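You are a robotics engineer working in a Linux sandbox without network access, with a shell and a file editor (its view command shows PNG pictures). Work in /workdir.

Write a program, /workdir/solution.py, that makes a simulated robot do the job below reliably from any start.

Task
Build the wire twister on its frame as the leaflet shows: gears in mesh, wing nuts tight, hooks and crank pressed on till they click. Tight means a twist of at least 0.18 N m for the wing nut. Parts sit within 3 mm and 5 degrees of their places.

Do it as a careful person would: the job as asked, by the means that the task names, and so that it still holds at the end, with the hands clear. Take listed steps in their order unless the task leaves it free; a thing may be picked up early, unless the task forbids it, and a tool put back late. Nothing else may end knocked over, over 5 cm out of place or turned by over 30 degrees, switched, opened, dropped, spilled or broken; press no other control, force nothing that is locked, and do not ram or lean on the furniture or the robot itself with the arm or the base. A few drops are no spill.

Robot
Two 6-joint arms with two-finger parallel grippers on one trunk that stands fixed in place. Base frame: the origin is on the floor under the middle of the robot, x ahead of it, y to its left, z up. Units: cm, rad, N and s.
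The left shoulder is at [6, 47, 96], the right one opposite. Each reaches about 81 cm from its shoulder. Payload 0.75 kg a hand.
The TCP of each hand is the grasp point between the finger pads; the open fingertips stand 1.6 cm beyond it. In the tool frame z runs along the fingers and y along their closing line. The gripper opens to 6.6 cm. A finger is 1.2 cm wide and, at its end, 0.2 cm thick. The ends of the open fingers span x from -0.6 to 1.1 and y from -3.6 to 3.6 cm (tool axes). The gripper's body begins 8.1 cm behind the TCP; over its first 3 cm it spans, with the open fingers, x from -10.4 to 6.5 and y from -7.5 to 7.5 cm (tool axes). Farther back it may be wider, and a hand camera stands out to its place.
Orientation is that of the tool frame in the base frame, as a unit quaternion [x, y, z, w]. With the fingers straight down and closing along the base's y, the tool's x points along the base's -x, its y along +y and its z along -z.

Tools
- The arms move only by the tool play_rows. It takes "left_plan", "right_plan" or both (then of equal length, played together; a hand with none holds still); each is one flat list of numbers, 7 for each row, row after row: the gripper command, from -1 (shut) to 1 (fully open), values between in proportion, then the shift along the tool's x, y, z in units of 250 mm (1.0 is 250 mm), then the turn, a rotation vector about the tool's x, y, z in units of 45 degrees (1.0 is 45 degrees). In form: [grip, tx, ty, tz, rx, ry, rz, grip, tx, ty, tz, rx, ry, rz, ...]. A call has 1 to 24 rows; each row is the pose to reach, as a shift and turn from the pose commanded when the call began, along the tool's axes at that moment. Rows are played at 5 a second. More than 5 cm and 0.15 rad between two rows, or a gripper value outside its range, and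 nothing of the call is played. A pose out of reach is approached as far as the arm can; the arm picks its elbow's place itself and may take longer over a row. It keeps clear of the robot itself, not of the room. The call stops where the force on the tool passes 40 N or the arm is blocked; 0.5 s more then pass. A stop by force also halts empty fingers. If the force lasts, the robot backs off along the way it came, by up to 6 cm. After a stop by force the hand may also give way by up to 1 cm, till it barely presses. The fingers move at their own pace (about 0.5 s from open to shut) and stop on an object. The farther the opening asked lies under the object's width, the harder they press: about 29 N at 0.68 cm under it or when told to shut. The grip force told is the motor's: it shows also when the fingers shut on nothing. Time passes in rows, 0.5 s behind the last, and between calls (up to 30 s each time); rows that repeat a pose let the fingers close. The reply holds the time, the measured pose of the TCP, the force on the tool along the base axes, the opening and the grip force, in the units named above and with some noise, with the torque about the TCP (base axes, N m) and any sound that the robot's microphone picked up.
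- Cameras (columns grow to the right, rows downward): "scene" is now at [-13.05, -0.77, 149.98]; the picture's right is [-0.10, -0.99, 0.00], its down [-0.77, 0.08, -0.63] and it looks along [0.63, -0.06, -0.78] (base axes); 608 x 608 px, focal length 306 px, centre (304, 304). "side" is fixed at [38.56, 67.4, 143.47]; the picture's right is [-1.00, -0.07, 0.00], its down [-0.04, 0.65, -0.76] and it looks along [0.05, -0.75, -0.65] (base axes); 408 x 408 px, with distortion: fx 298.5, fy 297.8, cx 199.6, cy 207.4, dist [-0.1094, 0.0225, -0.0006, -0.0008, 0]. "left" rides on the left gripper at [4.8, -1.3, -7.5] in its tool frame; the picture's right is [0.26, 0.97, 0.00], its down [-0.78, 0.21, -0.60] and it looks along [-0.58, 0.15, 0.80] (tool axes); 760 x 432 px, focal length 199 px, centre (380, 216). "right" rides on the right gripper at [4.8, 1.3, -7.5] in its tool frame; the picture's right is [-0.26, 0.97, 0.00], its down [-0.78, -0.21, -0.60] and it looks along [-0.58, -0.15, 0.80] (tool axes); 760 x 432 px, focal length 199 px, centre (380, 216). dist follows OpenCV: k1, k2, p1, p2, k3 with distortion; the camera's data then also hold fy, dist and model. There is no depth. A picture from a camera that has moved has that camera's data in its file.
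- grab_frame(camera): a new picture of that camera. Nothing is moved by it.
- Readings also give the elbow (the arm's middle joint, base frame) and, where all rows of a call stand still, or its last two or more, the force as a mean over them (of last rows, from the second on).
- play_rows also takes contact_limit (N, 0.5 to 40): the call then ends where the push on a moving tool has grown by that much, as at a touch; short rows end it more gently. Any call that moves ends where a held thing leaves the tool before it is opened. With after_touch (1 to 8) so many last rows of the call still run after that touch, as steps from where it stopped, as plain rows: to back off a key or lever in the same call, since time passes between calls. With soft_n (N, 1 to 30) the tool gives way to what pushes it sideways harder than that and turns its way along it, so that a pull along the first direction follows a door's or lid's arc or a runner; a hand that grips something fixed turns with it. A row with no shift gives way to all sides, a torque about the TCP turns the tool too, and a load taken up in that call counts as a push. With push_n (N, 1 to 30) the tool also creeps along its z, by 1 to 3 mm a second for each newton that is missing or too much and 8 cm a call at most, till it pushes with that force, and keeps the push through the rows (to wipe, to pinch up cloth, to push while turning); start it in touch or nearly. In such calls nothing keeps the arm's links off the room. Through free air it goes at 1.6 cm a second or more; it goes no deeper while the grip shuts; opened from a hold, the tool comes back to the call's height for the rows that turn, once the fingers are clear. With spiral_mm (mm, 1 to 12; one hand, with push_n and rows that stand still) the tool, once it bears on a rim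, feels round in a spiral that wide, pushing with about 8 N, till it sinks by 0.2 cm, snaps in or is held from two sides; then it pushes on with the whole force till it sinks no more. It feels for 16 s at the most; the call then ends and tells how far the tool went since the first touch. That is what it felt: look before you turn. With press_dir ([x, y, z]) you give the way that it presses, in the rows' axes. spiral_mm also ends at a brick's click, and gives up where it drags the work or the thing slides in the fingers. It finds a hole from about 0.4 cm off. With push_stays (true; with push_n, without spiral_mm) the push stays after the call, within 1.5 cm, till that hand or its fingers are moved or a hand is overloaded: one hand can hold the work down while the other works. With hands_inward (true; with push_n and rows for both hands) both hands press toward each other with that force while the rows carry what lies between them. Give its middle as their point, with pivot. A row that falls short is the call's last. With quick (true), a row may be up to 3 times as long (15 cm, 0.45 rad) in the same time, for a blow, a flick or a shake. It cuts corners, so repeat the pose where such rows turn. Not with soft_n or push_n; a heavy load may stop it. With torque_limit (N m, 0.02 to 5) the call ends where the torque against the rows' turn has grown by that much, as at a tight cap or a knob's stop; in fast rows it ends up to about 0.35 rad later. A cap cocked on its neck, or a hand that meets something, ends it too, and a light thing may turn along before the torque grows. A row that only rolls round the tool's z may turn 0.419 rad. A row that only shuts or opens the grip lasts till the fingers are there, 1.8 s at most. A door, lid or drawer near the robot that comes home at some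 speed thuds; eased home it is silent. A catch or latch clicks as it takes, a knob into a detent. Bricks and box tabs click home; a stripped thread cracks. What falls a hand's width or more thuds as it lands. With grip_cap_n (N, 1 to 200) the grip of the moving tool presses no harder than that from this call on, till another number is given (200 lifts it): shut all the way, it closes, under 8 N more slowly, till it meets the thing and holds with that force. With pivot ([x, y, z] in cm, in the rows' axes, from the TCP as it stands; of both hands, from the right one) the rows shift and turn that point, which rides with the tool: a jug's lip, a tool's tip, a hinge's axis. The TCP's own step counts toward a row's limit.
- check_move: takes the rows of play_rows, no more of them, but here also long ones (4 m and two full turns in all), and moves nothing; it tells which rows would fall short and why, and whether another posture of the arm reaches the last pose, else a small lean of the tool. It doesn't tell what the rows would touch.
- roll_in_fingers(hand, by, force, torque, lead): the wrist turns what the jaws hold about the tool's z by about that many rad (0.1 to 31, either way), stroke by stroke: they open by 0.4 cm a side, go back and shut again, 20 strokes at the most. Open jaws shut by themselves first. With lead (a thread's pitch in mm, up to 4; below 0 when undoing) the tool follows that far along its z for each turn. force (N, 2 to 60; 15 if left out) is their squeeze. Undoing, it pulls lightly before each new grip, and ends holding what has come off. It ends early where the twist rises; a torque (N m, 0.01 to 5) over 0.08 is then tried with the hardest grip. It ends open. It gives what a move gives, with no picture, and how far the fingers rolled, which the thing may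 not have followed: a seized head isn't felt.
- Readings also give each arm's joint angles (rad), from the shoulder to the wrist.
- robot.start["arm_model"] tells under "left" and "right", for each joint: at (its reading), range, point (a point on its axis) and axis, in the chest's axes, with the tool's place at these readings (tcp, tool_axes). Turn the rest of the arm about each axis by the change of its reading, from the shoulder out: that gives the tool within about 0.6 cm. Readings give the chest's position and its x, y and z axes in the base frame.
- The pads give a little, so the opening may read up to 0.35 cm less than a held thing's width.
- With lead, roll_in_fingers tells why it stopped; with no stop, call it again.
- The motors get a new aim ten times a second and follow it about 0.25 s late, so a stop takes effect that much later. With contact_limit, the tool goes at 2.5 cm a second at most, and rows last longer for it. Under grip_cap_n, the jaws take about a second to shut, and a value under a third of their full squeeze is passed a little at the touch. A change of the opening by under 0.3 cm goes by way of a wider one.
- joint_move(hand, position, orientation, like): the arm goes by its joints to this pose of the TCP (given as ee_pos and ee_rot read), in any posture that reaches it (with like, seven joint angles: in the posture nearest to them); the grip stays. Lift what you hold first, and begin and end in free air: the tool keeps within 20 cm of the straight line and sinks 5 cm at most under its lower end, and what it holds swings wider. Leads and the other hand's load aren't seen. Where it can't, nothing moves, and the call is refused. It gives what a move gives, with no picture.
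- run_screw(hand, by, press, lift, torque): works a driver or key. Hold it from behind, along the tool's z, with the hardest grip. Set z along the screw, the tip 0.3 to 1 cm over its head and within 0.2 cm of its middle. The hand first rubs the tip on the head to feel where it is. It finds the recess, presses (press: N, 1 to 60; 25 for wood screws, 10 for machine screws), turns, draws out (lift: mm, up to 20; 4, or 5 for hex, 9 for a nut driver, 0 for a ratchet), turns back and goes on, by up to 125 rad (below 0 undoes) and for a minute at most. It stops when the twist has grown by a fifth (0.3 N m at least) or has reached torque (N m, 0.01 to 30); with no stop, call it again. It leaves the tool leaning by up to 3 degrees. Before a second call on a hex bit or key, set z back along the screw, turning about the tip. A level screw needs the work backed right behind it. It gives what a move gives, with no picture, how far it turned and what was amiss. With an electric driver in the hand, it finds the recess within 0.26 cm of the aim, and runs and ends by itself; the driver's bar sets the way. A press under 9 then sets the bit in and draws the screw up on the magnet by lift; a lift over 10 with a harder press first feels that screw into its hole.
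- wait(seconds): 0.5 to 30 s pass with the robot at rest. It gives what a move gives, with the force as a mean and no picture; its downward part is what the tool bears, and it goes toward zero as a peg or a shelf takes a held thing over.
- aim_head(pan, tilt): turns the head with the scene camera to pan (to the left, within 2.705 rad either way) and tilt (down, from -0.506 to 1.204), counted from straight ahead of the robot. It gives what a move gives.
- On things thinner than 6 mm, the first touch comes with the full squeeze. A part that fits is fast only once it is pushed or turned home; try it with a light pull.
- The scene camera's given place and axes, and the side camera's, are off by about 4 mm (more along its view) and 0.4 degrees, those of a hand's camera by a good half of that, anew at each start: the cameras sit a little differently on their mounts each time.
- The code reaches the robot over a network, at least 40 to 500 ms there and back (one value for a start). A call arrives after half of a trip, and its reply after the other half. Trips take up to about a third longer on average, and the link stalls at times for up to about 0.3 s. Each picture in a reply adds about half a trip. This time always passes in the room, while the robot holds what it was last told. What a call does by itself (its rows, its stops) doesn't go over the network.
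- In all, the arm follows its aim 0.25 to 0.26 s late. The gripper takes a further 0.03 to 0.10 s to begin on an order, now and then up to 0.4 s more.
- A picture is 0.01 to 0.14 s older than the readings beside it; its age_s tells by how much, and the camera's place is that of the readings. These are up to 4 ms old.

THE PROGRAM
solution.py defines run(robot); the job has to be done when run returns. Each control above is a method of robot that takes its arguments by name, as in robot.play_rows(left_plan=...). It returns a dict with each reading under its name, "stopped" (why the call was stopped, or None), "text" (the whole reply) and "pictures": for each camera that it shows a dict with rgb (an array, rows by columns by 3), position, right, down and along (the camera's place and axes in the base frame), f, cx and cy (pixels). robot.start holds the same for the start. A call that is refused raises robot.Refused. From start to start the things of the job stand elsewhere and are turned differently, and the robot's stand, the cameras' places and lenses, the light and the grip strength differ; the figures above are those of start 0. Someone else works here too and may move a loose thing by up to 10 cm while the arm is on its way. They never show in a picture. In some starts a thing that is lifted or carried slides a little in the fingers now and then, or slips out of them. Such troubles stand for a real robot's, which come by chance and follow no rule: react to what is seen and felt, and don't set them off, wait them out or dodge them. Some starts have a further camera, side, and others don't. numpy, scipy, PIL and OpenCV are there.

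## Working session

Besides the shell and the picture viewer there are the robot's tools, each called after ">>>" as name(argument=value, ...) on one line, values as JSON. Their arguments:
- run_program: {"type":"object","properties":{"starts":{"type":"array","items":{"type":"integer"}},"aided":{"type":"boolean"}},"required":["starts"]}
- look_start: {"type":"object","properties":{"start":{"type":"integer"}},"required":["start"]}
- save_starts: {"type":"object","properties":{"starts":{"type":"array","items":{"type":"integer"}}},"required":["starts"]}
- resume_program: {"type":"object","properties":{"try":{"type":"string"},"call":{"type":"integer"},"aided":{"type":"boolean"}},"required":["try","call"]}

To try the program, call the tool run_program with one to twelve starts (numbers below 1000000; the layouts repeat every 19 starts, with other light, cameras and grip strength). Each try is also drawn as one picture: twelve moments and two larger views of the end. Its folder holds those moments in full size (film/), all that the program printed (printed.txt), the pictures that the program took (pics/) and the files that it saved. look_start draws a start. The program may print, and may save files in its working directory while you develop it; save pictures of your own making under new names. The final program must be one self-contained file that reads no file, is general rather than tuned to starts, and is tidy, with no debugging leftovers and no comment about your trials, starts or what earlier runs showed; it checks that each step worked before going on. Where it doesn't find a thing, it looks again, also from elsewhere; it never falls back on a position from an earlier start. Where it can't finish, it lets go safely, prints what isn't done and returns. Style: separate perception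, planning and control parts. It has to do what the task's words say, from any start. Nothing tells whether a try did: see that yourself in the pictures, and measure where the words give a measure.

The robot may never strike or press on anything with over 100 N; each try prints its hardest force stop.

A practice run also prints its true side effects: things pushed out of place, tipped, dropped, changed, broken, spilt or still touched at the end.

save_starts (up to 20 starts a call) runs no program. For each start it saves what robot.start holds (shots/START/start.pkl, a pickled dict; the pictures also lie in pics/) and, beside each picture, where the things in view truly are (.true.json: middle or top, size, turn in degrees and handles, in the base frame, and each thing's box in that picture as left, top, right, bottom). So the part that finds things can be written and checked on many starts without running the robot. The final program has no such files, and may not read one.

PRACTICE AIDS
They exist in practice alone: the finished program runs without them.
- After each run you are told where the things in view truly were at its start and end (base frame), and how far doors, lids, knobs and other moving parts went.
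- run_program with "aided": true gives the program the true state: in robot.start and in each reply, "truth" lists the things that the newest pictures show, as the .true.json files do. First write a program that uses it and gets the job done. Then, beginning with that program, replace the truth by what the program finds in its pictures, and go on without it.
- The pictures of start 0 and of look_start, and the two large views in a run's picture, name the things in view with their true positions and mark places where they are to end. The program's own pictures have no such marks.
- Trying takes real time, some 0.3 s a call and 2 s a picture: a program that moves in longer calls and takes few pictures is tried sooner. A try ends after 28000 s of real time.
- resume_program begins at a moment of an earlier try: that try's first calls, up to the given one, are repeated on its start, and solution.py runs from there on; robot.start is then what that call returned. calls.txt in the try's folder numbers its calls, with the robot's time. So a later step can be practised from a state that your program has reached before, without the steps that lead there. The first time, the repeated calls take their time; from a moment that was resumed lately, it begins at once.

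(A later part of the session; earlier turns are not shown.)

```bash
cd /workdir; cat src/a_geometry.py src/b_shapes.py src/c_kit.py
```

```text
"""Builds the wire twister of the leaflet on its frame.

The program has five parts: geometry (poses, arm kinematics, shapes of the kit), perception,
planning, control and the job itself. Units are cm, rad, N and s. A pose is a 4 x 4 matrix.
"""
import functools
import itertools
from dataclasses import dataclass, field

import cv2
import numpy as np
from scipy.optimize import least_squares
from scipy.spatial.transform import Rotation

# ======================================================================================
# Geometry: poses
# ======================================================================================

DEG = np.pi / 180
UP = np.array([0.0, 0.0, 1.0])
LEVEL = np.array([1.0, 1.0, 0.0])


class Setback(Exception):
    """A step did not work out."""


def pose(position=(0, 0, 0), rotation=None):
    result = np.eye(4)
    result[:3, 3] = position
    if rotation is not None:
        result[:3, :3] = rotation
    return result


def turn(vector):
    return cv2.Rodrigues(np.array(vector, float))[0]


def turn_vector(rotation):
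    return Rotation.from_matrix(rotation[:3, :3]).as_rotvec()


def about_z(angle):
    c, s = np.cos(angle), np.sin(angle)
    return np.array([[c, -s, 0], [s, c, 0], [0, 0, 1]])


def about_y(angle):
    c, s = np.cos(angle), np.sin(angle)
    return np.array([[c, 0, s], [0, 1, 0], [-s, 0, c]])


def inverse(frame):
    return pose(-frame[:3, :3].T @ frame[:3, 3], frame[:3, :3].T)


def apply(frame, points):
    return np.asarray(points, float) @ frame[:3, :3].T + frame[:3, 3]


def shifted(frame, shift):
    return pose(frame[:3, 3] + shift, frame[:3, :3])


def raised(frame, height):
    return shifted(frame, height * UP)


def spun(frame, point, angle):
    """The pose turned about the upright through a point."""
    return pose(point, about_z(angle)) @ shifted(frame, -point)


def nudged(frame, change):
    """The pose shifted by change[:3] and turned about its origin by change[3:], in outer axes."""
    return pose(frame[:3, 3] + change[:3], turn(change[3:6]) @ frame[:3, :3])


def difference(goal, start):
    """The change that nudges start into goal."""
    return np.r_[goal[:3, 3] - start[:3, 3], turn_vector(goal[:3, :3] @ start[:3, :3].T)]


def between(start, end, share):
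    return nudged(start, share * difference(end, start))


def yaw_of(frame):
    return np.arctan2(frame[1, 0] - frame[0, 1], frame[0, 0] + frame[1, 1])


def lean_of(frame):
    return np.arccos(np.clip(frame[2, 2], -1, 1))


def spacing(a, b):
    """Level distance between two poses."""
    return np.linalg.norm(a[:2, 3] - b[:2, 3])


def wrap(angle, period=2 * np.pi):
    return (angle + period / 2) % period - period / 2


def unit(vectors):
    return vectors / np.maximum(np.linalg.norm(vectors, axis=-1, keepdims=True), 1e-9)


def ramp(value, low, high):
    return np.clip((value - low) / (high - low), 0, 1)


def ring(radius, height, count, centre=(0, 0)):
    angles = np.arange(count) * 2 * np.pi / count
    return np.c_[centre[0] + radius * np.cos(angles), centre[1] + radius * np.sin(angles),
                 np.full(count, height)]


# ======================================================================================
# Geometry: the arms
# ======================================================================================

SHOULDERS = {"left": np.array([6.0, 47.0, 96.0]), "right": np.array([6.0, -47.0, 96.0])}
JOINT_SIGNS = {"left": np.array([-1, 1, 1, -1, 1, -1]), "right": np.ones(6)}
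UPPER_ARM = np.array([5.95, 0.0, 30.0])
FOREARM = 30.0
HAND_LENGTH = 19.97
FINGERS_DOWN = np.diag([-1.0, 1.0, -1.0])
FULL_OPENING = 6.6


def links(joints):
    """Elbow, wrist and TCP (from the shoulder), the joint axes and the tool's rotation."""
    base = about_z(joints[0])
    forearm = base @ about_y(joints[1] + joints[2])
    rolled = forearm @ about_z(joints[3])
    hand = rolled @ about_y(joints[4])
    elbow = base @ about_y(joints[1]) @ UPPER_ARM
    wrist = elbow + FOREARM * forearm[:, 2]
    points = np.array([elbow, wrist, wrist + HAND_LENGTH * hand[:, 2]])
    axes = np.array([UP, base[:, 1], base[:, 1], forearm[:, 2], rolled[:, 1], hand[:, 2]])
    return points, axes, hand @ about_z(joints[5])


def forward(side, joints):
    points, _, rotation = links(joints)
    return pose(SHOULDERS[side] + points[2], rotation)


def jacobian(joints):
    """Shift and turn of the tool (rows) for a turn of each joint (columns)."""
    (elbow, wrist, tcp), axes, _ = links(joints)
    pivots = np.array([0 * UP, 0 * UP, elbow, wrist, wrist, wrist])
    return np.c_[np.cross(axes, tcp - pivots), axes].T


def solve_joints(side, tool):
    """Joint angles of the elbow-up posture; out of reach, the elbow is straight."""
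    wrist = tool[:3, 3] - HAND_LENGTH * tool[:3, 2] - SHOULDERS[side]
    upper, offset = np.linalg.norm(UPPER_ARM), np.arctan2(UPPER_ARM[0], UPPER_ARM[2])
    bend = np.arccos(np.clip((wrist @ wrist - upper ** 2 - FOREARM ** 2) / (2 * upper * FOREARM), -1, 1))
    base = np.arctan2(wrist[1], wrist[0])
    shoulder = (np.arctan2(np.hypot(*wrist[:2]), wrist[2]) - offset
                - np.arctan2(FOREARM * np.sin(bend), upper + FOREARM * np.cos(bend)))
    rest = (about_z(base) @ about_y(shoulder + bend + offset)).T @ tool[:3, :3]
    return np.array([base, shoulder, bend + offset, np.arctan2(rest[1, 2], rest[0, 2]),
                     np.arccos(np.clip(rest[2, 2], -1, 1)), np.arctan2(rest[2, 1], -rest[2, 0])])


def gravity_levers(joints):
    """For each joint the lever (m) with which the weight beyond it turns it."""
    (elbow, wrist, tcp), axes, _ = links(joints)
    beyond = np.array([0 * UP, (elbow + wrist) / 4 + tcp / 2, 0.4 * wrist + 0.6 * tcp - elbow,
                       tcp - wrist, tcp - wrist, 0 * UP])
    return (axes[:, 1] * beyond[:, 0] - axes[:, 0] * beyond[:, 1]) / 100


def hand_rotation(azimuth, tilt):
    """Fingers down, closing level, their tips swung out toward the azimuth by the tilt."""
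    return about_z(azimuth) @ about_y(-tilt) @ FINGERS_DOWN


def span(side, place):
    return np.linalg.norm(SHOULDERS[side] - place[:3, 3])


def nearer_side(place):
    return min(SHOULDERS, key=lambda side: span(side, place))


def bearing(side, point):
    return np.arctan2(point[1] - SHOULDERS[side][1], point[0] - SHOULDERS[side][0])


# ======================================================================================
# Geometry: shapes, as far as their edges show in a picture
# ======================================================================================

class Lathe:
    """An upright solid of revolution; its profile lists (radius, height) from the bottom up."""

    def __init__(self, profile, centre=(0, 0), rims=None, step=0.22):
        self.radii, self.heights = np.array(profile, float).T
        self.centre, self.step = np.array(centre, float), step
        self.rims = profile if rims is None else rims

    def edges(self):
        return [circle_edge(radius, height, self.centre, self.step) for radius, height in self.rims]

    def silhouette(self, eye):
        away = eye[:2] - self.centre
        distance, azimuth = np.linalg.norm(away), np.arctan2(away[1], away[0])
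        found = []
        for r0, r1, z0, z1 in zip(self.radii, self.radii[1:], self.heights, self.heights[1:]):
            if z1 - z0 < self.step:
                continue
            cosine = (r0 + (r1 - r0) / (z1 - z0) * (eye[2] - z0)) / max(distance, 1e-6)
            if abs(cosine) < 1:
                for angle in azimuth + np.arccos(cosine) * np.array([-1, 1]):
                    out = np.array([np.cos(angle), np.sin(angle)])
                    found.append(line_edge(np.r_[self.centre + r0 * out, z0],
                                           np.r_[self.centre + r1 * out, z1], self.step))
        return found

    def contains(self, points):
        radius = np.interp(points[..., 2], self.heights, self.radii, left=0, right=0)
        between = (points[..., 2] > self.heights[0] + 0.02) & (points[..., 2] < self.heights[-1] - 0.02)
        return between & (np.linalg.norm(points[..., :2] - self.centre, axis=-1) < radius - 0.02)


class Prism:
    """A polygon drawn out between two heights, in axes that may be turned against the shape's."""
    GRID = 0.02

    def __init__(self, polygon, bottom, top, axes=np.eye(3), step=0.22, faces=(0, 1), corners=True):
        self.polygon, self.levels = np.array(polygon, float), (bottom, top)
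        self.axes, self.step, self.faces, self.corners = axes, step, faces, corners
        self.origin = self.polygon.min(0) - 3 * self.GRID
        cells = np.round((self.polygon - self.origin) / self.GRID).astype(np.int32)
        mask = cv2.fillPoly(np.zeros(cells.max(0)[::-1] + 4, np.uint8), [cells], 1)
        self.mask = cv2.erode(mask, np.ones((3, 3))).astype(bool)

    def edges(self):
        found = []
        for a, b in zip(self.polygon, np.roll(self.polygon, -1, 0)):
            found += [line_edge(np.r_[a, self.levels[face]], np.r_[b, self.levels[face]], self.step)
                      for face in self.faces]
            if self.corners:
                found.append(line_edge(np.r_[a, self.levels[0]], np.r_[a, self.levels[1]], self.step))
        return [(points @ self.axes.T, tangents @ self.axes.T) for points, tangents in found]

    def silhouette(self, eye):
        return []

    def contains(self, points):
        local = points @ self.axes
        cells = np.clip(np.round((local[..., :2] - self.origin) / self.GRID).astype(int),
                        0, np.array(self.mask.shape[::-1]) - 1)
        return (self.mask[cells[..., 1], cells[..., 0]]
                & (local[..., 2] > self.levels[0] + 0.02) & (local[..., 2] < self.levels[1] - 0.02))


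class Mounted:
    """A solid set at a place within a greater shape. One that is not drawn only hides others."""

    def __init__(self, solid, place, drawn):
        self.solid, self.place, self.back, self.drawn = solid, place, inverse(place), drawn

    def edges(self):
        return moved_edges(self.solid.edges(), self.place) if self.drawn else []

    def silhouette(self, eye):
        return moved_edges(self.solid.silhouette(apply(self.back, eye)), self.place) if self.drawn else []

    def contains(self, points):
        return self.solid.contains(apply(self.back, points))


def moved_edges(edges, place):
    return [(apply(place, points), tangents @ place[:3, :3].T) for points, tangents in edges]


def circle_edge(radius, height, centre=(0, 0), step=0.22):
    points = ring(radius, height, max(10, int(2 * np.pi * radius / step)), centre)
    return points, unit(np.cross(UP, points - np.r_[centre, height]))


def line_edge(start, end, step=0.22):
    start, end = np.array(start, float), np.array(end, float)
    count = max(1, round(np.linalg.norm(end - start) / step))
    return (start + np.outer((np.arange(count) + 0.5) / count, end - start),
            np.tile(unit(end - start), (count, 1)))


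def rectangle(x0, x1, y0, y1):
    return [(x0, y0), (x1, y0), (x1, y1), (x0, y1)]


class Shape:
    """Solids, further edges on them (marks) and spots of known colour (paint)."""
    SIGHT_STEPS = np.geomspace(0.08, 6, 22)

    def __init__(self, name, solids, marks=(), paint=None, period=0.0, slack=0.65, clarity=0.75, core=None):
        self.name, self.solids, self.marks, self.paint = name, solids, list(marks), paint or {}
        self.period = period  # the turn after which it looks the same; 0 for a round thing
        self.slack = slack  # how far from its origin the middle of its colour may seem to be
        self.clarity = clarity  # the share of its edges and colours that a good picture shows
        self.core = core  # a round piece of it, which can be found before its turn is known
        self.edges = [edge for solid in solids for edge in solid.edges()] + self.marks

    def contains(self, points):
        inside = np.zeros(points.shape[:-1], bool)
        for solid in self.solids:
            inside |= solid.contains(points)
        return inside

    def in_sight(self, points, eye):
        rays = points[:, None] + unit(eye - points)[:, None] * self.SIGHT_STEPS[:, None]
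        return ~self.contains(rays).any(1)

    def contour(self, eye):
        """Points and tangents of the edges that are seen from the eye, all in the shape's axes."""
        edges = self.edges + [edge for solid in self.solids for edge in solid.silhouette(eye)]
        points, tangents = (np.vstack(column) for column in zip(*edges))
        seen = self.in_sight(points, eye)
        seen &= np.abs(np.sum(tangents * unit(eye - points), axis=1)) < 0.97
        return points[seen], tangents[seen]


# ======================================================================================
# Geometry: the kit and the fingers
# ======================================================================================

TABLE_HEIGHT = 74.0
BOARD_HEIGHT = 2.6
BENCH = ((24, 78), (-58, 44))  # the stretch of table, in x and y, on which things are looked for

# The frame's origin is on top of its board, over the middle hole; x points away from the robot.
# A part's origin is the middle of its underside.
HOLES = {"middle": (0, 0), "left": (0, 4.26), "far": (3.689, -2.13), "near": (-3.689, -2.13),
         "crank": (0, -4.86)}
STUDS = {"far": (4.7, 5.12), "near": (-4.7, -8.18)}
STUD_HEIGHT = 3.75
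THREAD_PITCH = 0.125
GEAR_MODULE = 0.3
GEAR_PIN = 1.4
WHEEL_TOP = 2.2
COVER_THICKNESS = 0.8
BOARD_SIDES = (-6.6, 6.6, -10.29, 7.29)
COVER_SIDES = (-6.2, 6.2, -9.7, 6.7)


def stud(centre):
    return Lathe([(0.39, 0), (0.39, STUD_HEIGHT - 0.1), (0.29, STUD_HEIGHT)], centre,
                 rims=[(0.39, 0), (0.29, STUD_HEIGHT)], step=0.3)


def gear_shape(name, teeth, radius, height, colour):
    pitch = GEAR_MODULE * teeth / 2
    tooth = np.array([(pitch - 0.38, -0.21), (pitch, -0.2), (pitch + 0.3, -0.09),
                      (pitch + 0.3, 0.09), (pitch, 0.2), (pitch - 0.38, 0.21)])
    outline = np.vstack([tooth @ about_z(2 * np.pi * k / teeth)[:2, :2].T for k in range(teeth)])
    shaft = Lathe([(radius, WHEEL_TOP), (radius, height - 0.2), (radius - 0.17, height)],
                  rims=[(radius, WHEEL_TOP), (radius - 0.17, height)])
    return Shape(name, [Prism(outline, GEAR_PIN, WHEEL_TOP, corners=False), shaft],
                 paint={colour: ring(pitch - 0.55, WHEEL_TOP, 12), f"not {colour}": ring(pitch + 1.2, GEAR_PIN, 12)},
                 period=2 * np.pi / teeth, slack=0.4 + 0.25 * pitch, clarity=0.55)


def nut_shape():
    wing = np.array([(0.75, 0.38), (1.8, 0.9), (1.8, 1.9), (1.55, 2.1), (1.1, 2.1), (0.66, 1.15)])
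    upright = np.array([[1.0, 0, 0], [0, 0, -1], [0, 1, 0]])
    wings = [Prism(wing * [sign, 1], -0.19, 0.19, upright, corners=False) for sign in (1, -1)]
    hub = Shape("hub", [Lathe([(0.83, 0), (0.67, 1.15)])], [circle_edge(0.42, 1.15)])
    return Shape("wing nut", hub.solids + wings, hub.marks, period=np.pi, slack=0.9, clarity=0.55, core=hub,
                 paint={"steel": ring(0.45, 1.15, 8), "table": ring(2.4, 0, 12)})


FRAME = Shape("frame",
              [Prism(rectangle(*BOARD_SIDES), -2.0, 0, step=0.6, faces=(1,), corners=False)]
              + [stud(centre) for centre in STUDS.values()],
              [circle_edge(0.72, 0, centre) for centre in HOLES.values()],
              paint={"pale": ring(5.9, 0, 16, (0, -1.5)), "not pale": ring(12, -BOARD_HEIGHT, 16, (0, -1.5))},
              period=2 * np.pi, slack=3.5, clarity=0.7)
BUSH = Shape("bush", [Lathe([(0.7, 0.9), (0.7, 1.2), (1.0, 1.2), (1.0, 1.8)], rims=[(1.0, 1.2), (1.0, 1.8)])],
             [circle_edge(0.54, 1.8)], paint={"brass": ring(0.7, 1.8, 8), "not brass": ring(1.9, 0.8, 12), "not table": ring(1.6, 1.2, 12)})
LARGE_GEAR = gear_shape("large gear", 18, 0.6, 4.1, "yellow")
CRANK_GEAR = gear_shape("crank gear", 14, 0.7, 4.9, "red")
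SMALL_GEAR = gear_shape("small gear", 10, 0.6, 4.9, "white")
SLEEVE = Shape("sleeve", [Lathe([(0.9, 0), (0.9, 2.2)])], [circle_edge(0.54, 2.2)],
               paint={"steel": ring(0.7, 2.2, 8), "table": ring(2.0, 0, 12)}, slack=1.2, clarity=0.88)
KNOB = Lathe([(1.2, 1.0), (1.2, 2.4), (1.1, 2.5)], rims=[(1.2, 1.0), (1.15, 2.47)])
COVER = Shape("cover", [KNOB],
              Prism(rectangle(*COVER_SIDES), 0, COVER_THICKNESS, step=0.7, corners=False).edges()
              + [circle_edge(0.66, COVER_THICKNESS, HOLES[name], 0.4) for name in HOLES if name != "middle"],
              paint={"black": ring(0.6, 2.2, 8), "not black": ring(2.6, 0.8, 12)},
              period=2 * np.pi, slack=1.0, clarity=0.5, core=Shape("knob", [KNOB]))
NUT = nut_shape()
HOOK = Shape("hook", [Lathe([(0.93, 0), (0.93, 1.6), (0.4, 2.1)], rims=[(0.93, 0), (0.93, 1.6)])],
             paint={"blue": ring(0.55, 1.3, 8), "not blue": ring(2.0, 0, 12)})
CRANK_HUB = Lathe([(1.08, 0), (1.08, 1.45)])
CRANK = Shape("crank", [CRANK_HUB, Prism(rectangle(0.8, 3.0, -0.58, 0.58), 0.1, 0.75),
                        Lathe([(0.66, 1.1), (0.66, 3.5), (0.45, 3.7)], (2.42, 0), rims=[(0.45, 3.7)])],
              paint={"black": ring(0.5, 1.1, 8), "not black": ring(2.2, 0, 12), "red": ring(0.3, 3.3, 4, (2.42, 0))},
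              period=2 * np.pi, slack=1.4, clarity=0.62, core=Shape("hub", [CRANK_HUB]))


@dataclass(eq=False)
class Kind:
    """A sort of part, and how it is taken and put in."""
    shape: Shape
    count: int
    width: float  # between the fingers
    tips: float  # height of the fingertips over its underside when they hold it
    depth: float  # how far it slides into or onto its place
    pillars: tuple  # upright cylinders (x, y, radius, height) that it fills
    stand: float = 0.0  # how far the stand that it is laid out in reaches round it; 0 for none
    sideways: float = None  # how far the hand's azimuth may be from its own x (None: any way)
    facing: float = 0.0  # the turn from its own x to that azimuth
    swing: float = 0.0  # how far it is turned clockwise at its place

    @property
    def height(self):
        return max(pillar[3] for pillar in self.pillars)

    @property
    def radius(self):
        return max(np.hypot(x, y) + radius for x, y, radius, _ in self.pillars)

    @property
    def rest(self):
        """The height of its underside over the table where it is laid out."""
        return 0.6 if self.stand else 0.0


def slab(x0, x1, y0, y1, height):
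    """Upright cylinders that about fill a rectangle."""
    return tuple((x, y, 2.3, height) for x in np.linspace(x0 + 1.9, x1 - 1.9, 4) for y in np.linspace(y0 + 1.9, y1 - 1.9, 5))


BUSHES = Kind(BUSH, 5, 2.0, 1.15, 1.2, ((0, 0, 1.0, 1.8),), stand=2.4)
LARGE_GEARS = Kind(LARGE_GEAR, 1, 1.2, 2.5, GEAR_PIN, ((0, 0, 3.0, WHEEL_TOP), (0, 0, 0.6, 4.1)), stand=4.2)
CRANK_GEARS = Kind(CRANK_GEAR, 1, 1.4, 2.9, GEAR_PIN, ((0, 0, 2.4, WHEEL_TOP), (0, 0, 0.7, 4.9)), stand=4.2)
SMALL_GEARS = Kind(SMALL_GEAR, 3, 1.2, 2.9, GEAR_PIN, ((0, 0, 1.8, WHEEL_TOP), (0, 0, 0.6, 4.9)), stand=4.2)
SLEEVES = Kind(SLEEVE, 2, 1.8, 0.6, STUD_HEIGHT, ((0, 0, 0.9, 2.2),))
COVERS = Kind(COVER, 1, 2.4, 1.15, 1.7, ((0, 0, 1.2, 2.5),) + slab(*COVER_SIDES, COVER_THICKNESS))
NUTS = Kind(NUT, 2, 3.6, 0.65, 0.75, ((0, 0, 0.85, 1.15), (1.2, 0, 0.6, 2.1), (-1.2, 0, 0.6, 2.1)),
            sideways=0.0, facing=np.pi / 2, swing=50 * DEG)
HOOKS = Kind(HOOK, 3, 1.86, 0.55, 1.0, ((0, 0, 0.93, 2.1), (0, 0, 0.75, 4.1)))
CRANKS = Kind(CRANK, 1, 2.16, 0.5, 1.0, ((0, 0, 1.08, 1.45), (1.5, 0, 0.65, 0.75), (2.42, 0, 0.7, 3.7)),
              sideways=15 * DEG)
KINDS = (BUSHES, LARGE_GEARS, CRANK_GEARS, SMALL_GEARS, SLEEVES, COVERS, NUTS, HOOKS, CRANKS)
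MESHING = (SMALL_GEARS, CRANK_GEARS)
KEYED = MESHING + (COVERS,)
CLICKING = (HOOKS, CRANKS)


@dataclass(eq=False)
class Slot:
    """A place on the frame, and the kind of part that belongs there."""
    name: str
    kind: Kind
    spot: tuple
    height: float


COVER_TOP = 2.2 + COVER_THICKNESS
SLOTS = ([Slot(f"{name} bush", BUSHES, HOLES[name], -1.2) for name in ("crank", "far", "middle", "near", "left")]
         + [Slot("large gear", LARGE_GEARS, HOLES["middle"], -0.8)]
         + [Slot(f"{name} gear", SMALL_GEARS, HOLES[name], -0.8) for name in ("left", "far", "near")]
         + [Slot("crank gear", CRANK_GEARS, HOLES["crank"], -0.8)]
         + [Slot(f"{name} sleeve", SLEEVES, spot, 0) for name, spot in STUDS.items()]
         + [Slot("cover", COVERS, HOLES["middle"], 2.2)]
         + [Slot(f"{name} wing nut", NUTS, STUDS[name], COVER_TOP) for name in ("near", "far")]
         + [Slot(f"{name} hook", HOOKS, HOLES[name], COVER_TOP + 0.1) for name in ("left", "far", "near")]
         + [Slot("crank", CRANKS, HOLES["crank"], COVER_TOP + 0.1)])


@dataclass(eq=False)
class Part:
    kind: Kind
    place: np.ndarray
    score: float = 1.0


def assembly_shape(parts):
    """The frame with these parts on it, whose places are in its axes. Teeth, wings and sleeves have play."""
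    solids, marks = list(FRAME.solids), list(FRAME.marks)
    for part in parts:
        solids += [Mounted(solid, part.place, isinstance(solid, Lathe) and part.kind is not SLEEVES)
                   for solid in part.kind.shape.solids]
        marks += moved_edges(part.kind.shape.marks, part.place) if part.kind in (BUSHES, COVERS) else []
    return Shape("frame", solids, marks, FRAME.paint, FRAME.period, FRAME.slack, FRAME.clarity)


# One finger in the tool's axes, with y counted outward from its pad; the tips are off the TCP in x.
FINGER_TIP = np.array([(-0.15, 0, 1.57), (0.8, 0, 1.57), (-0.15, 0.27, 1.57), (0.8, 0.27, 1.57)])
FINGER_HULLS = [
    np.vstack([FINGER_TIP, [(-2.6, 0.65, -5.2), (-2.6, 2.6, -5.2), (1.87, 0.55, -3.6), (1.87, 2.5, -3.6),
                            (1.6, 0.65, -5.4), (1.6, 2.8, -5.4)]]),
    np.array([(x, y, z) for x, z in ((1.8, -3.5), (2.35, -3.85), (2.62, -4.4), (2.55, -5.0), (1.7, -5.6))
              for y in (0.68, 3.0)]),
    np.array([(x, y, z) for x in (-2.7, 1.9) for y in (0.75, 3.1) for z in (-5.2, -7.2)])]
FINGER_EDGES = [((-0.15, 0, 1.57), (-1.23, 0.29, -1.43)), ((-0.15, 0, 1.57), (0.8, 0, 1.57)),
                ((0.8, 0.27, 1.57), (1.42, 1.54, -1.43))]
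FINGER_RAIL = np.array([(x, y, z) for x in (-3, -9) for y in (-12, 12) for z in (-5.6, -7.3)])


def on_fingers(points, opening):
    """Points of the one finger, set on the two fingers of a gripper that is so far open."""
    return [(np.array(points) + [0, opening / 2, 0]) * [1, sign, 1] for sign in (1, -1)]


def hand_hulls(opening):
    return [hull for piece in FINGER_HULLS for hull in on_fingers(piece, opening)] + [FINGER_RAIL]


def finger_shape(opening):
    return Shape("fingers", [], [line_edge(*ends, 0.15) for edge in FINGER_EDGES for ends in on_fingers(edge, opening)])
```

```bash
cd /workdir; cat src/d_vision.py src/e_calib.py
```

```text
# ======================================================================================
# Perception: pictures, and shapes fitted to their edges
# ======================================================================================

def camera_pose(picture):
    left, _, right = np.linalg.svd(np.column_stack([picture["right"], picture["down"], picture["along"]]))
    return pose(picture["position"], left @ right)


class View:
    """A picture, the pose of its camera, and which of its pixels show the room."""

    def __init__(self, picture, camera):
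        self.camera = camera
        self.focal, self.centre = picture["f"], np.array([picture["cx"], picture["cy"]])
        self.image = cv2.GaussianBlur(np.asarray(picture["rgb"], np.float32), (0, 0), 0.6)
        self.free = np.zeros(self.image.shape[:2], np.float32)
        self.free[3:-3, 3:-3] = 1
        self._gradients, self.colours = {}, None

    def pixels(self, local):
        """Pixels of points that are given in the camera's axes."""
        return self.focal * local[..., :2] / np.maximum(local[..., 2:], 0.3) + self.centre

    def project(self, points):
        return self.pixels(apply(inverse(self.camera), points))

    def normals(self, points, tangents):
        """Pixels and unit normals of edge points that are given in the camera's axes."""
        pixels = self.pixels(points)
        along = unit(self.pixels(points + 0.01 * tangents) - pixels)
        return pixels, along[..., ::-1] * [1, -1]

    @staticmethod
    def sample(image, pixels):
        flat = np.clip(pixels.reshape(-1, 2) - 0.5, -9, 9999).astype(np.float32)
        grid = np.resize(flat, (len(flat) // 1024 + 1, 1024, 2))
        values = cv2.remap(image, grid, None, cv2.INTER_LINEAR, borderMode=cv2.BORDER_REPLICATE)
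        return values.reshape(-1, *image.shape[2:])[:len(flat)].reshape(pixels.shape[:-1] + image.shape[2:])

    def shows(self, pixels):
        return self.sample(self.free, pixels) > 0.9

    def hide(self, hulls, margin=2):
        """Blanks out convex bodies, given by their corners in the camera's axes."""
        for hull in hulls:
            outline = cv2.convexHull(np.clip(self.pixels(hull), -5000, 5000).round().astype(np.int32))
            cv2.fillConvexPoly(self.free, outline, 0)
            cv2.polylines(self.free, [outline], True, 0, 2 * margin)

    def edge_evidence(self, pixels, normals, blur=0.0):
        """From -1 to 1: whether edges with these normals pass through these pixels."""
        if blur not in self._gradients:
            dx, dy = (cv2.Sobel(self.image, -1, *order, scale=1 / 8) for order in ((1, 0), (0, 1)))
            tensor = np.dstack([(dx * dx - dy * dy).sum(2), 2 * (dx * dy).sum(2), (dx * dx + dy * dy).sum(2)])
            tensor = cv2.GaussianBlur(tensor, (0, 0), blur) if blur else tensor
            floor = (3 + 0.03 * cv2.blur(self.image.mean(2), (9, 9))) ** 2
            self._gradients[blur] = np.ascontiguousarray(tensor[..., :2] / (tensor[..., 2] + floor)[..., None])
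        double = self.sample(self._gradients[blur], pixels)
        nx, ny = normals[..., 0], normals[..., 1]
        return double[..., 0] * (nx * nx - ny * ny) + double[..., 1] * 2 * nx * ny

    def nearest_edges(self, pixels, normals, reach):
        """Along each normal the best edge within reach (px): its pixel, and a weight from 0 to 1."""
        steps = np.arange(-reach - 1, reach + 1.01, 0.5)
        profile = self.sample(self.image, pixels[:, None] + steps[:, None] * normals[:, None])
        slope = np.linalg.norm(profile[:, 2:] - profile[:, :-2], axis=2)
        before, peak, after = slope[:, :-2], slope[:, 1:-1], slope[:, 2:]
        steps = steps[2:-2]
        merit = np.sqrt(peak) * np.exp(-0.5 * (steps / reach) ** 2) * (peak >= before) * (peak >= after)
        best = np.arange(len(pixels)), merit.argmax(1)
        fraction = (before - after)[best] / np.minimum((before - 2 * peak + after)[best], -1e-6)
        found = pixels + (steps[best[1]] + 0.25 * np.clip(fraction, -1, 1))[:, None] * normals
        weight = (merit[best] > 0) * ramp(self.edge_evidence(found, normals), 0.15, 0.7)
        return found, normals, weight * self.shows(found) * self.shows(pixels)


def seen_contour(shape, placed):
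    """The contour of a shape that is placed so in a camera's axes, in those axes."""
    points, tangents = shape.contour(inverse(placed)[:3, 3])
    return apply(placed, points), tangents @ placed[:3, :3].T


def edge_scores(shape, view, place, shifts, blur=0.0, count=400):
    """How well the shape's edges agree with the picture, for each shift (base axes) of its place."""
    to_camera = inverse(view.camera)
    points, tangents = seen_contour(shape, to_camera @ place)
    stride = len(points) // count + 1
    points, tangents = points[::stride], tangents[::stride]
    pixels, normals = view.normals(points + (shifts @ to_camera[:3, :3].T)[:, None], tangents)
    shown = view.shows(pixels)
    total = np.sum(view.edge_evidence(pixels, normals, blur) * shown, axis=1)
    return total / np.maximum(shown.sum(1), 0.5 * len(points) + 1)


def edge_score(shape, view, place):
    return edge_scores(shape, view, place, np.zeros((1, 3)))[0]


def square_grid(reach, step, axes=np.eye(3)[:2]):
    ticks = np.arange(-int(reach / step), int(reach / step) + 1) * step
    return np.array(list(itertools.product(ticks, repeat=len(axes)))) @ np.array(axes)


def best_place(shape, view, place, shifts, turns=(0,), blur=1.0):
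    """The score and pose of the best among these shifts, and these turns about its own z."""
    best = -1, place
    for angle in turns:
        turned = place @ pose(rotation=about_z(angle))
        scores = edge_scores(shape, view, turned, shifts, blur, 160)
        if scores.max() > best[0]:
            best = scores.max(), shifted(turned, shifts[scores.argmax()])
    return best


def fit_edges(sights, placements, spread, start=None, reaches=(3, 2, 1.5), noise=1.0):
    """Fits parameters so that the edges of shapes fall on the edges in pictures.

    sights lists (shape, view); placements(parameters) gives each one's pose in its camera's axes.
    Each parameter is expected within its spread of zero.
    """
    spread = np.array(spread, float)
    values = np.zeros(len(spread)) if start is None else np.array(start, float)
    for reach in reaches:
        matches = []
        for (shape, view), placed in zip(sights, placements(values)):
            points, tangents = shape.contour(inverse(placed)[:3, 3])
            pixels, normals = view.normals(apply(placed, points), tangents @ placed[:3, :3].T)
            matches.append((view, points) + view.nearest_edges(pixels, normals, reach))

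        def misses(trial):
            return np.concatenate([np.sum((view.pixels(apply(placed, points)) - found) * normals, axis=1)
                                   for (view, points, found, normals, _), placed in zip(matches, placements(trial))])

        weights = np.concatenate([match[4] for match in matches]) / noise ** 2
        miss = misses(values)
        slopes = np.column_stack([(misses(values + step) - miss) / 1e-3 for step in np.diag(spread * 1e-3)])
        change = np.zeros(len(spread))
        for tolerance in reach * np.array([0.8, 0.5, 0.3, 0.25, 0.25]):
            weighted = slopes.T * (weights / (1 + ((miss + slopes @ change) / tolerance) ** 2))
            change = np.linalg.solve(weighted @ slopes + np.eye(len(spread)), -weighted @ miss - values / spread)
        values = values + change * spread
    return values


def fit_place(shape, views, place, spread, reaches=(3, 2, 1.5)):
    """The pose near the given one that suits the pictures; spread is for shift and turn."""
    def placements(change):
        return [inverse(view.camera) @ nudged(place, change) for view in views]
    return nudged(place, fit_edges([(shape, view) for view in views], placements, spread, reaches=reaches))


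# ======================================================================================
# Perception: where the hand and its camera truly are
# ======================================================================================

class ArmModel:
    """Turns an arm's readings into true poses. Its errors are found from pictures of the frame."""
    # Joint zeros, yield of three joints under weight, shift and turn of the camera, shift of the base.
    SPREAD = np.r_[[0.01] * 3, [0.05] * 3, 0.01, 0.02, 0.05, [0.3] * 3, [0.005] * 3, [0.15] * 3]

    def __init__(self, side):
        self.side = side
        self.errors = np.zeros(len(self.SPREAD))
        self.mounts = []

    def correction(self, joints, errors=None):
        """The motion that takes the tool from where it is read to where it is."""
        errors = self.errors if errors is None else errors
        true = joints + errors[:6]
        true[[1, 2, 4]] += errors[6:9] * gravity_levers(joints)[[1, 2, 4]]
        return shifted(forward(self.side, true), errors[15:18]) @ inverse(forward(self.side, joints))

    def mount_error(self, errors=None):
        return nudged(np.eye(4), (self.errors if errors is None else errors)[9:15])

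    def mount(self, errors=None):
        """The camera's pose in the tool's axes."""
        first = self.mounts[0]
        mean = nudged(first, np.median([difference(mount, first) for mount in self.mounts], axis=0))
        return mean @ self.mount_error(errors)

    def camera(self, joints, given, errors=None):
        return self.correction(joints, errors) @ given @ self.mount_error(errors)

    def joints_for(self, tool, rounds=3):
        """The joint readings at which the tool truly has this pose."""
        joints = solve_joints(self.side, tool)
        for _ in range(rounds):
            joints = solve_joints(self.side, inverse(self.correction(joints)) @ tool)
        return joints


@dataclass
class Shot:
    """A picture from a hand's camera, with the readings that it was taken at."""
    model: ArmModel
    picture: dict
    joints: np.ndarray
    opening: float

    def camera(self, errors=None):
        return self.model.camera(self.joints, camera_pose(self.picture), errors)

    def tool(self):
        return self.camera() @ inverse(self.model.mount())

    def view(self):
        view = View(self.picture, self.camera())
        view.hide([apply(inverse(self.model.mount()), hull) for hull in hand_hulls(self.opening)])
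        return view


class Calibration:
    """Fits the errors of both arms, and the pose of the frame, to pictures of the bare frame."""

    def __init__(self, models, frame):
        self.models, self.first_guess, self.frame = models, frame, frame
        self.sightings = []

    def fit_fingers(self, shot):
        """Finds the camera's shift on its mount from where it sees the open fingers."""
        model, shape = shot.model, finger_shape(shot.opening)
        view = View(shot.picture, model.mount())
        _, place = best_place(shape, view, np.eye(4), square_grid(0.75, 0.075, np.eye(3)))
        place = fit_place(shape, [view], place, [0.3] * 3 + [1e-4] * 3)
        if edge_score(shape, view, place) > 0.6:
            model.errors[9:12] -= view.camera[:3, :3].T @ place[:3, 3]

    def add(self, shot):
        """Takes in a picture if it shows the frame, and brings that arm's errors roughly in line."""
        view = shot.view()
        earlier = [(other, seen) for other, seen in self.sightings if other.model is shot.model]
        reach = 4.5 if len(earlier) < 2 else 2.0
        _, place = best_place(FRAME, view, self.frame, square_grid(reach, 0.2), np.arange(-9, 10, 3) * DEG, 2.0)
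        place = fit_place(FRAME, [view], place, [1, 1, 1, 0.05, 0.05, 0.05], (6, 4, 3, 2, 2))
        if edge_score(FRAME, view, place) < 0.65:
            return False
        self.sightings.append((shot, inverse(view.camera) @ place))
        probes, start = ring(5, 0, 4), shot.model.errors.copy()
        spread = ArmModel.SPREAD * np.where(np.arange(len(start)) // 3 == 3, 0.1, 1)
        expected = np.where(np.arange(len(start)) // 3 == 3, start, 0)

        def misses(errors):
            apart = [apply(other.camera(errors) @ seen, probes) - apply(self.frame, probes)
                     for other, seen in earlier + self.sightings[-1:]]
            return np.r_[np.ravel(apart) / 0.1, (errors - expected) / spread]

        shot.model.errors = least_squares(misses, start, x_scale=spread, max_nfev=8).x
        return True

    def finish(self):
        """Fits everything to all the edges at once; returns the worst agreement of a picture."""
        shots = [shot for shot, _ in self.sightings]
        views = [shot.view() for shot in shots]
        sights = ([(FRAME, view) for view in views]
                  + [(finger_shape(shot.opening), View(shot.picture, np.eye(4))) for shot in shots[::2]])

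        def split(values):
            errors = dict(zip(self.models, values[:-4].reshape(len(self.models), -1)))
            return errors, nudged(self.first_guess, np.r_[values[-4:-1], 0, 0, values[-1]])

        def placements(values):
            errors, frame = split(values)
            mounts = {model: inverse(model.mount(errors[model])) for model in self.models}
            return ([inverse(shot.camera(errors[shot.model])) @ frame for shot in shots]
                    + [mounts[shot.model] for shot in shots[::2]])

        spread = np.r_[np.tile(ArmModel.SPREAD, len(self.models)), 1, 1, 0.2, 0.05]
        start = np.concatenate([model.errors for model in self.models] + [np.zeros(4)])
        errors, self.frame = split(fit_edges(sights, placements, spread, start, (4, 3, 2, 2, 1.5), noise=2.0))
        for model in self.models:
            model.errors = errors[model]
        return min(edge_score(FRAME, shot.view(), self.frame) for shot in shots)
```

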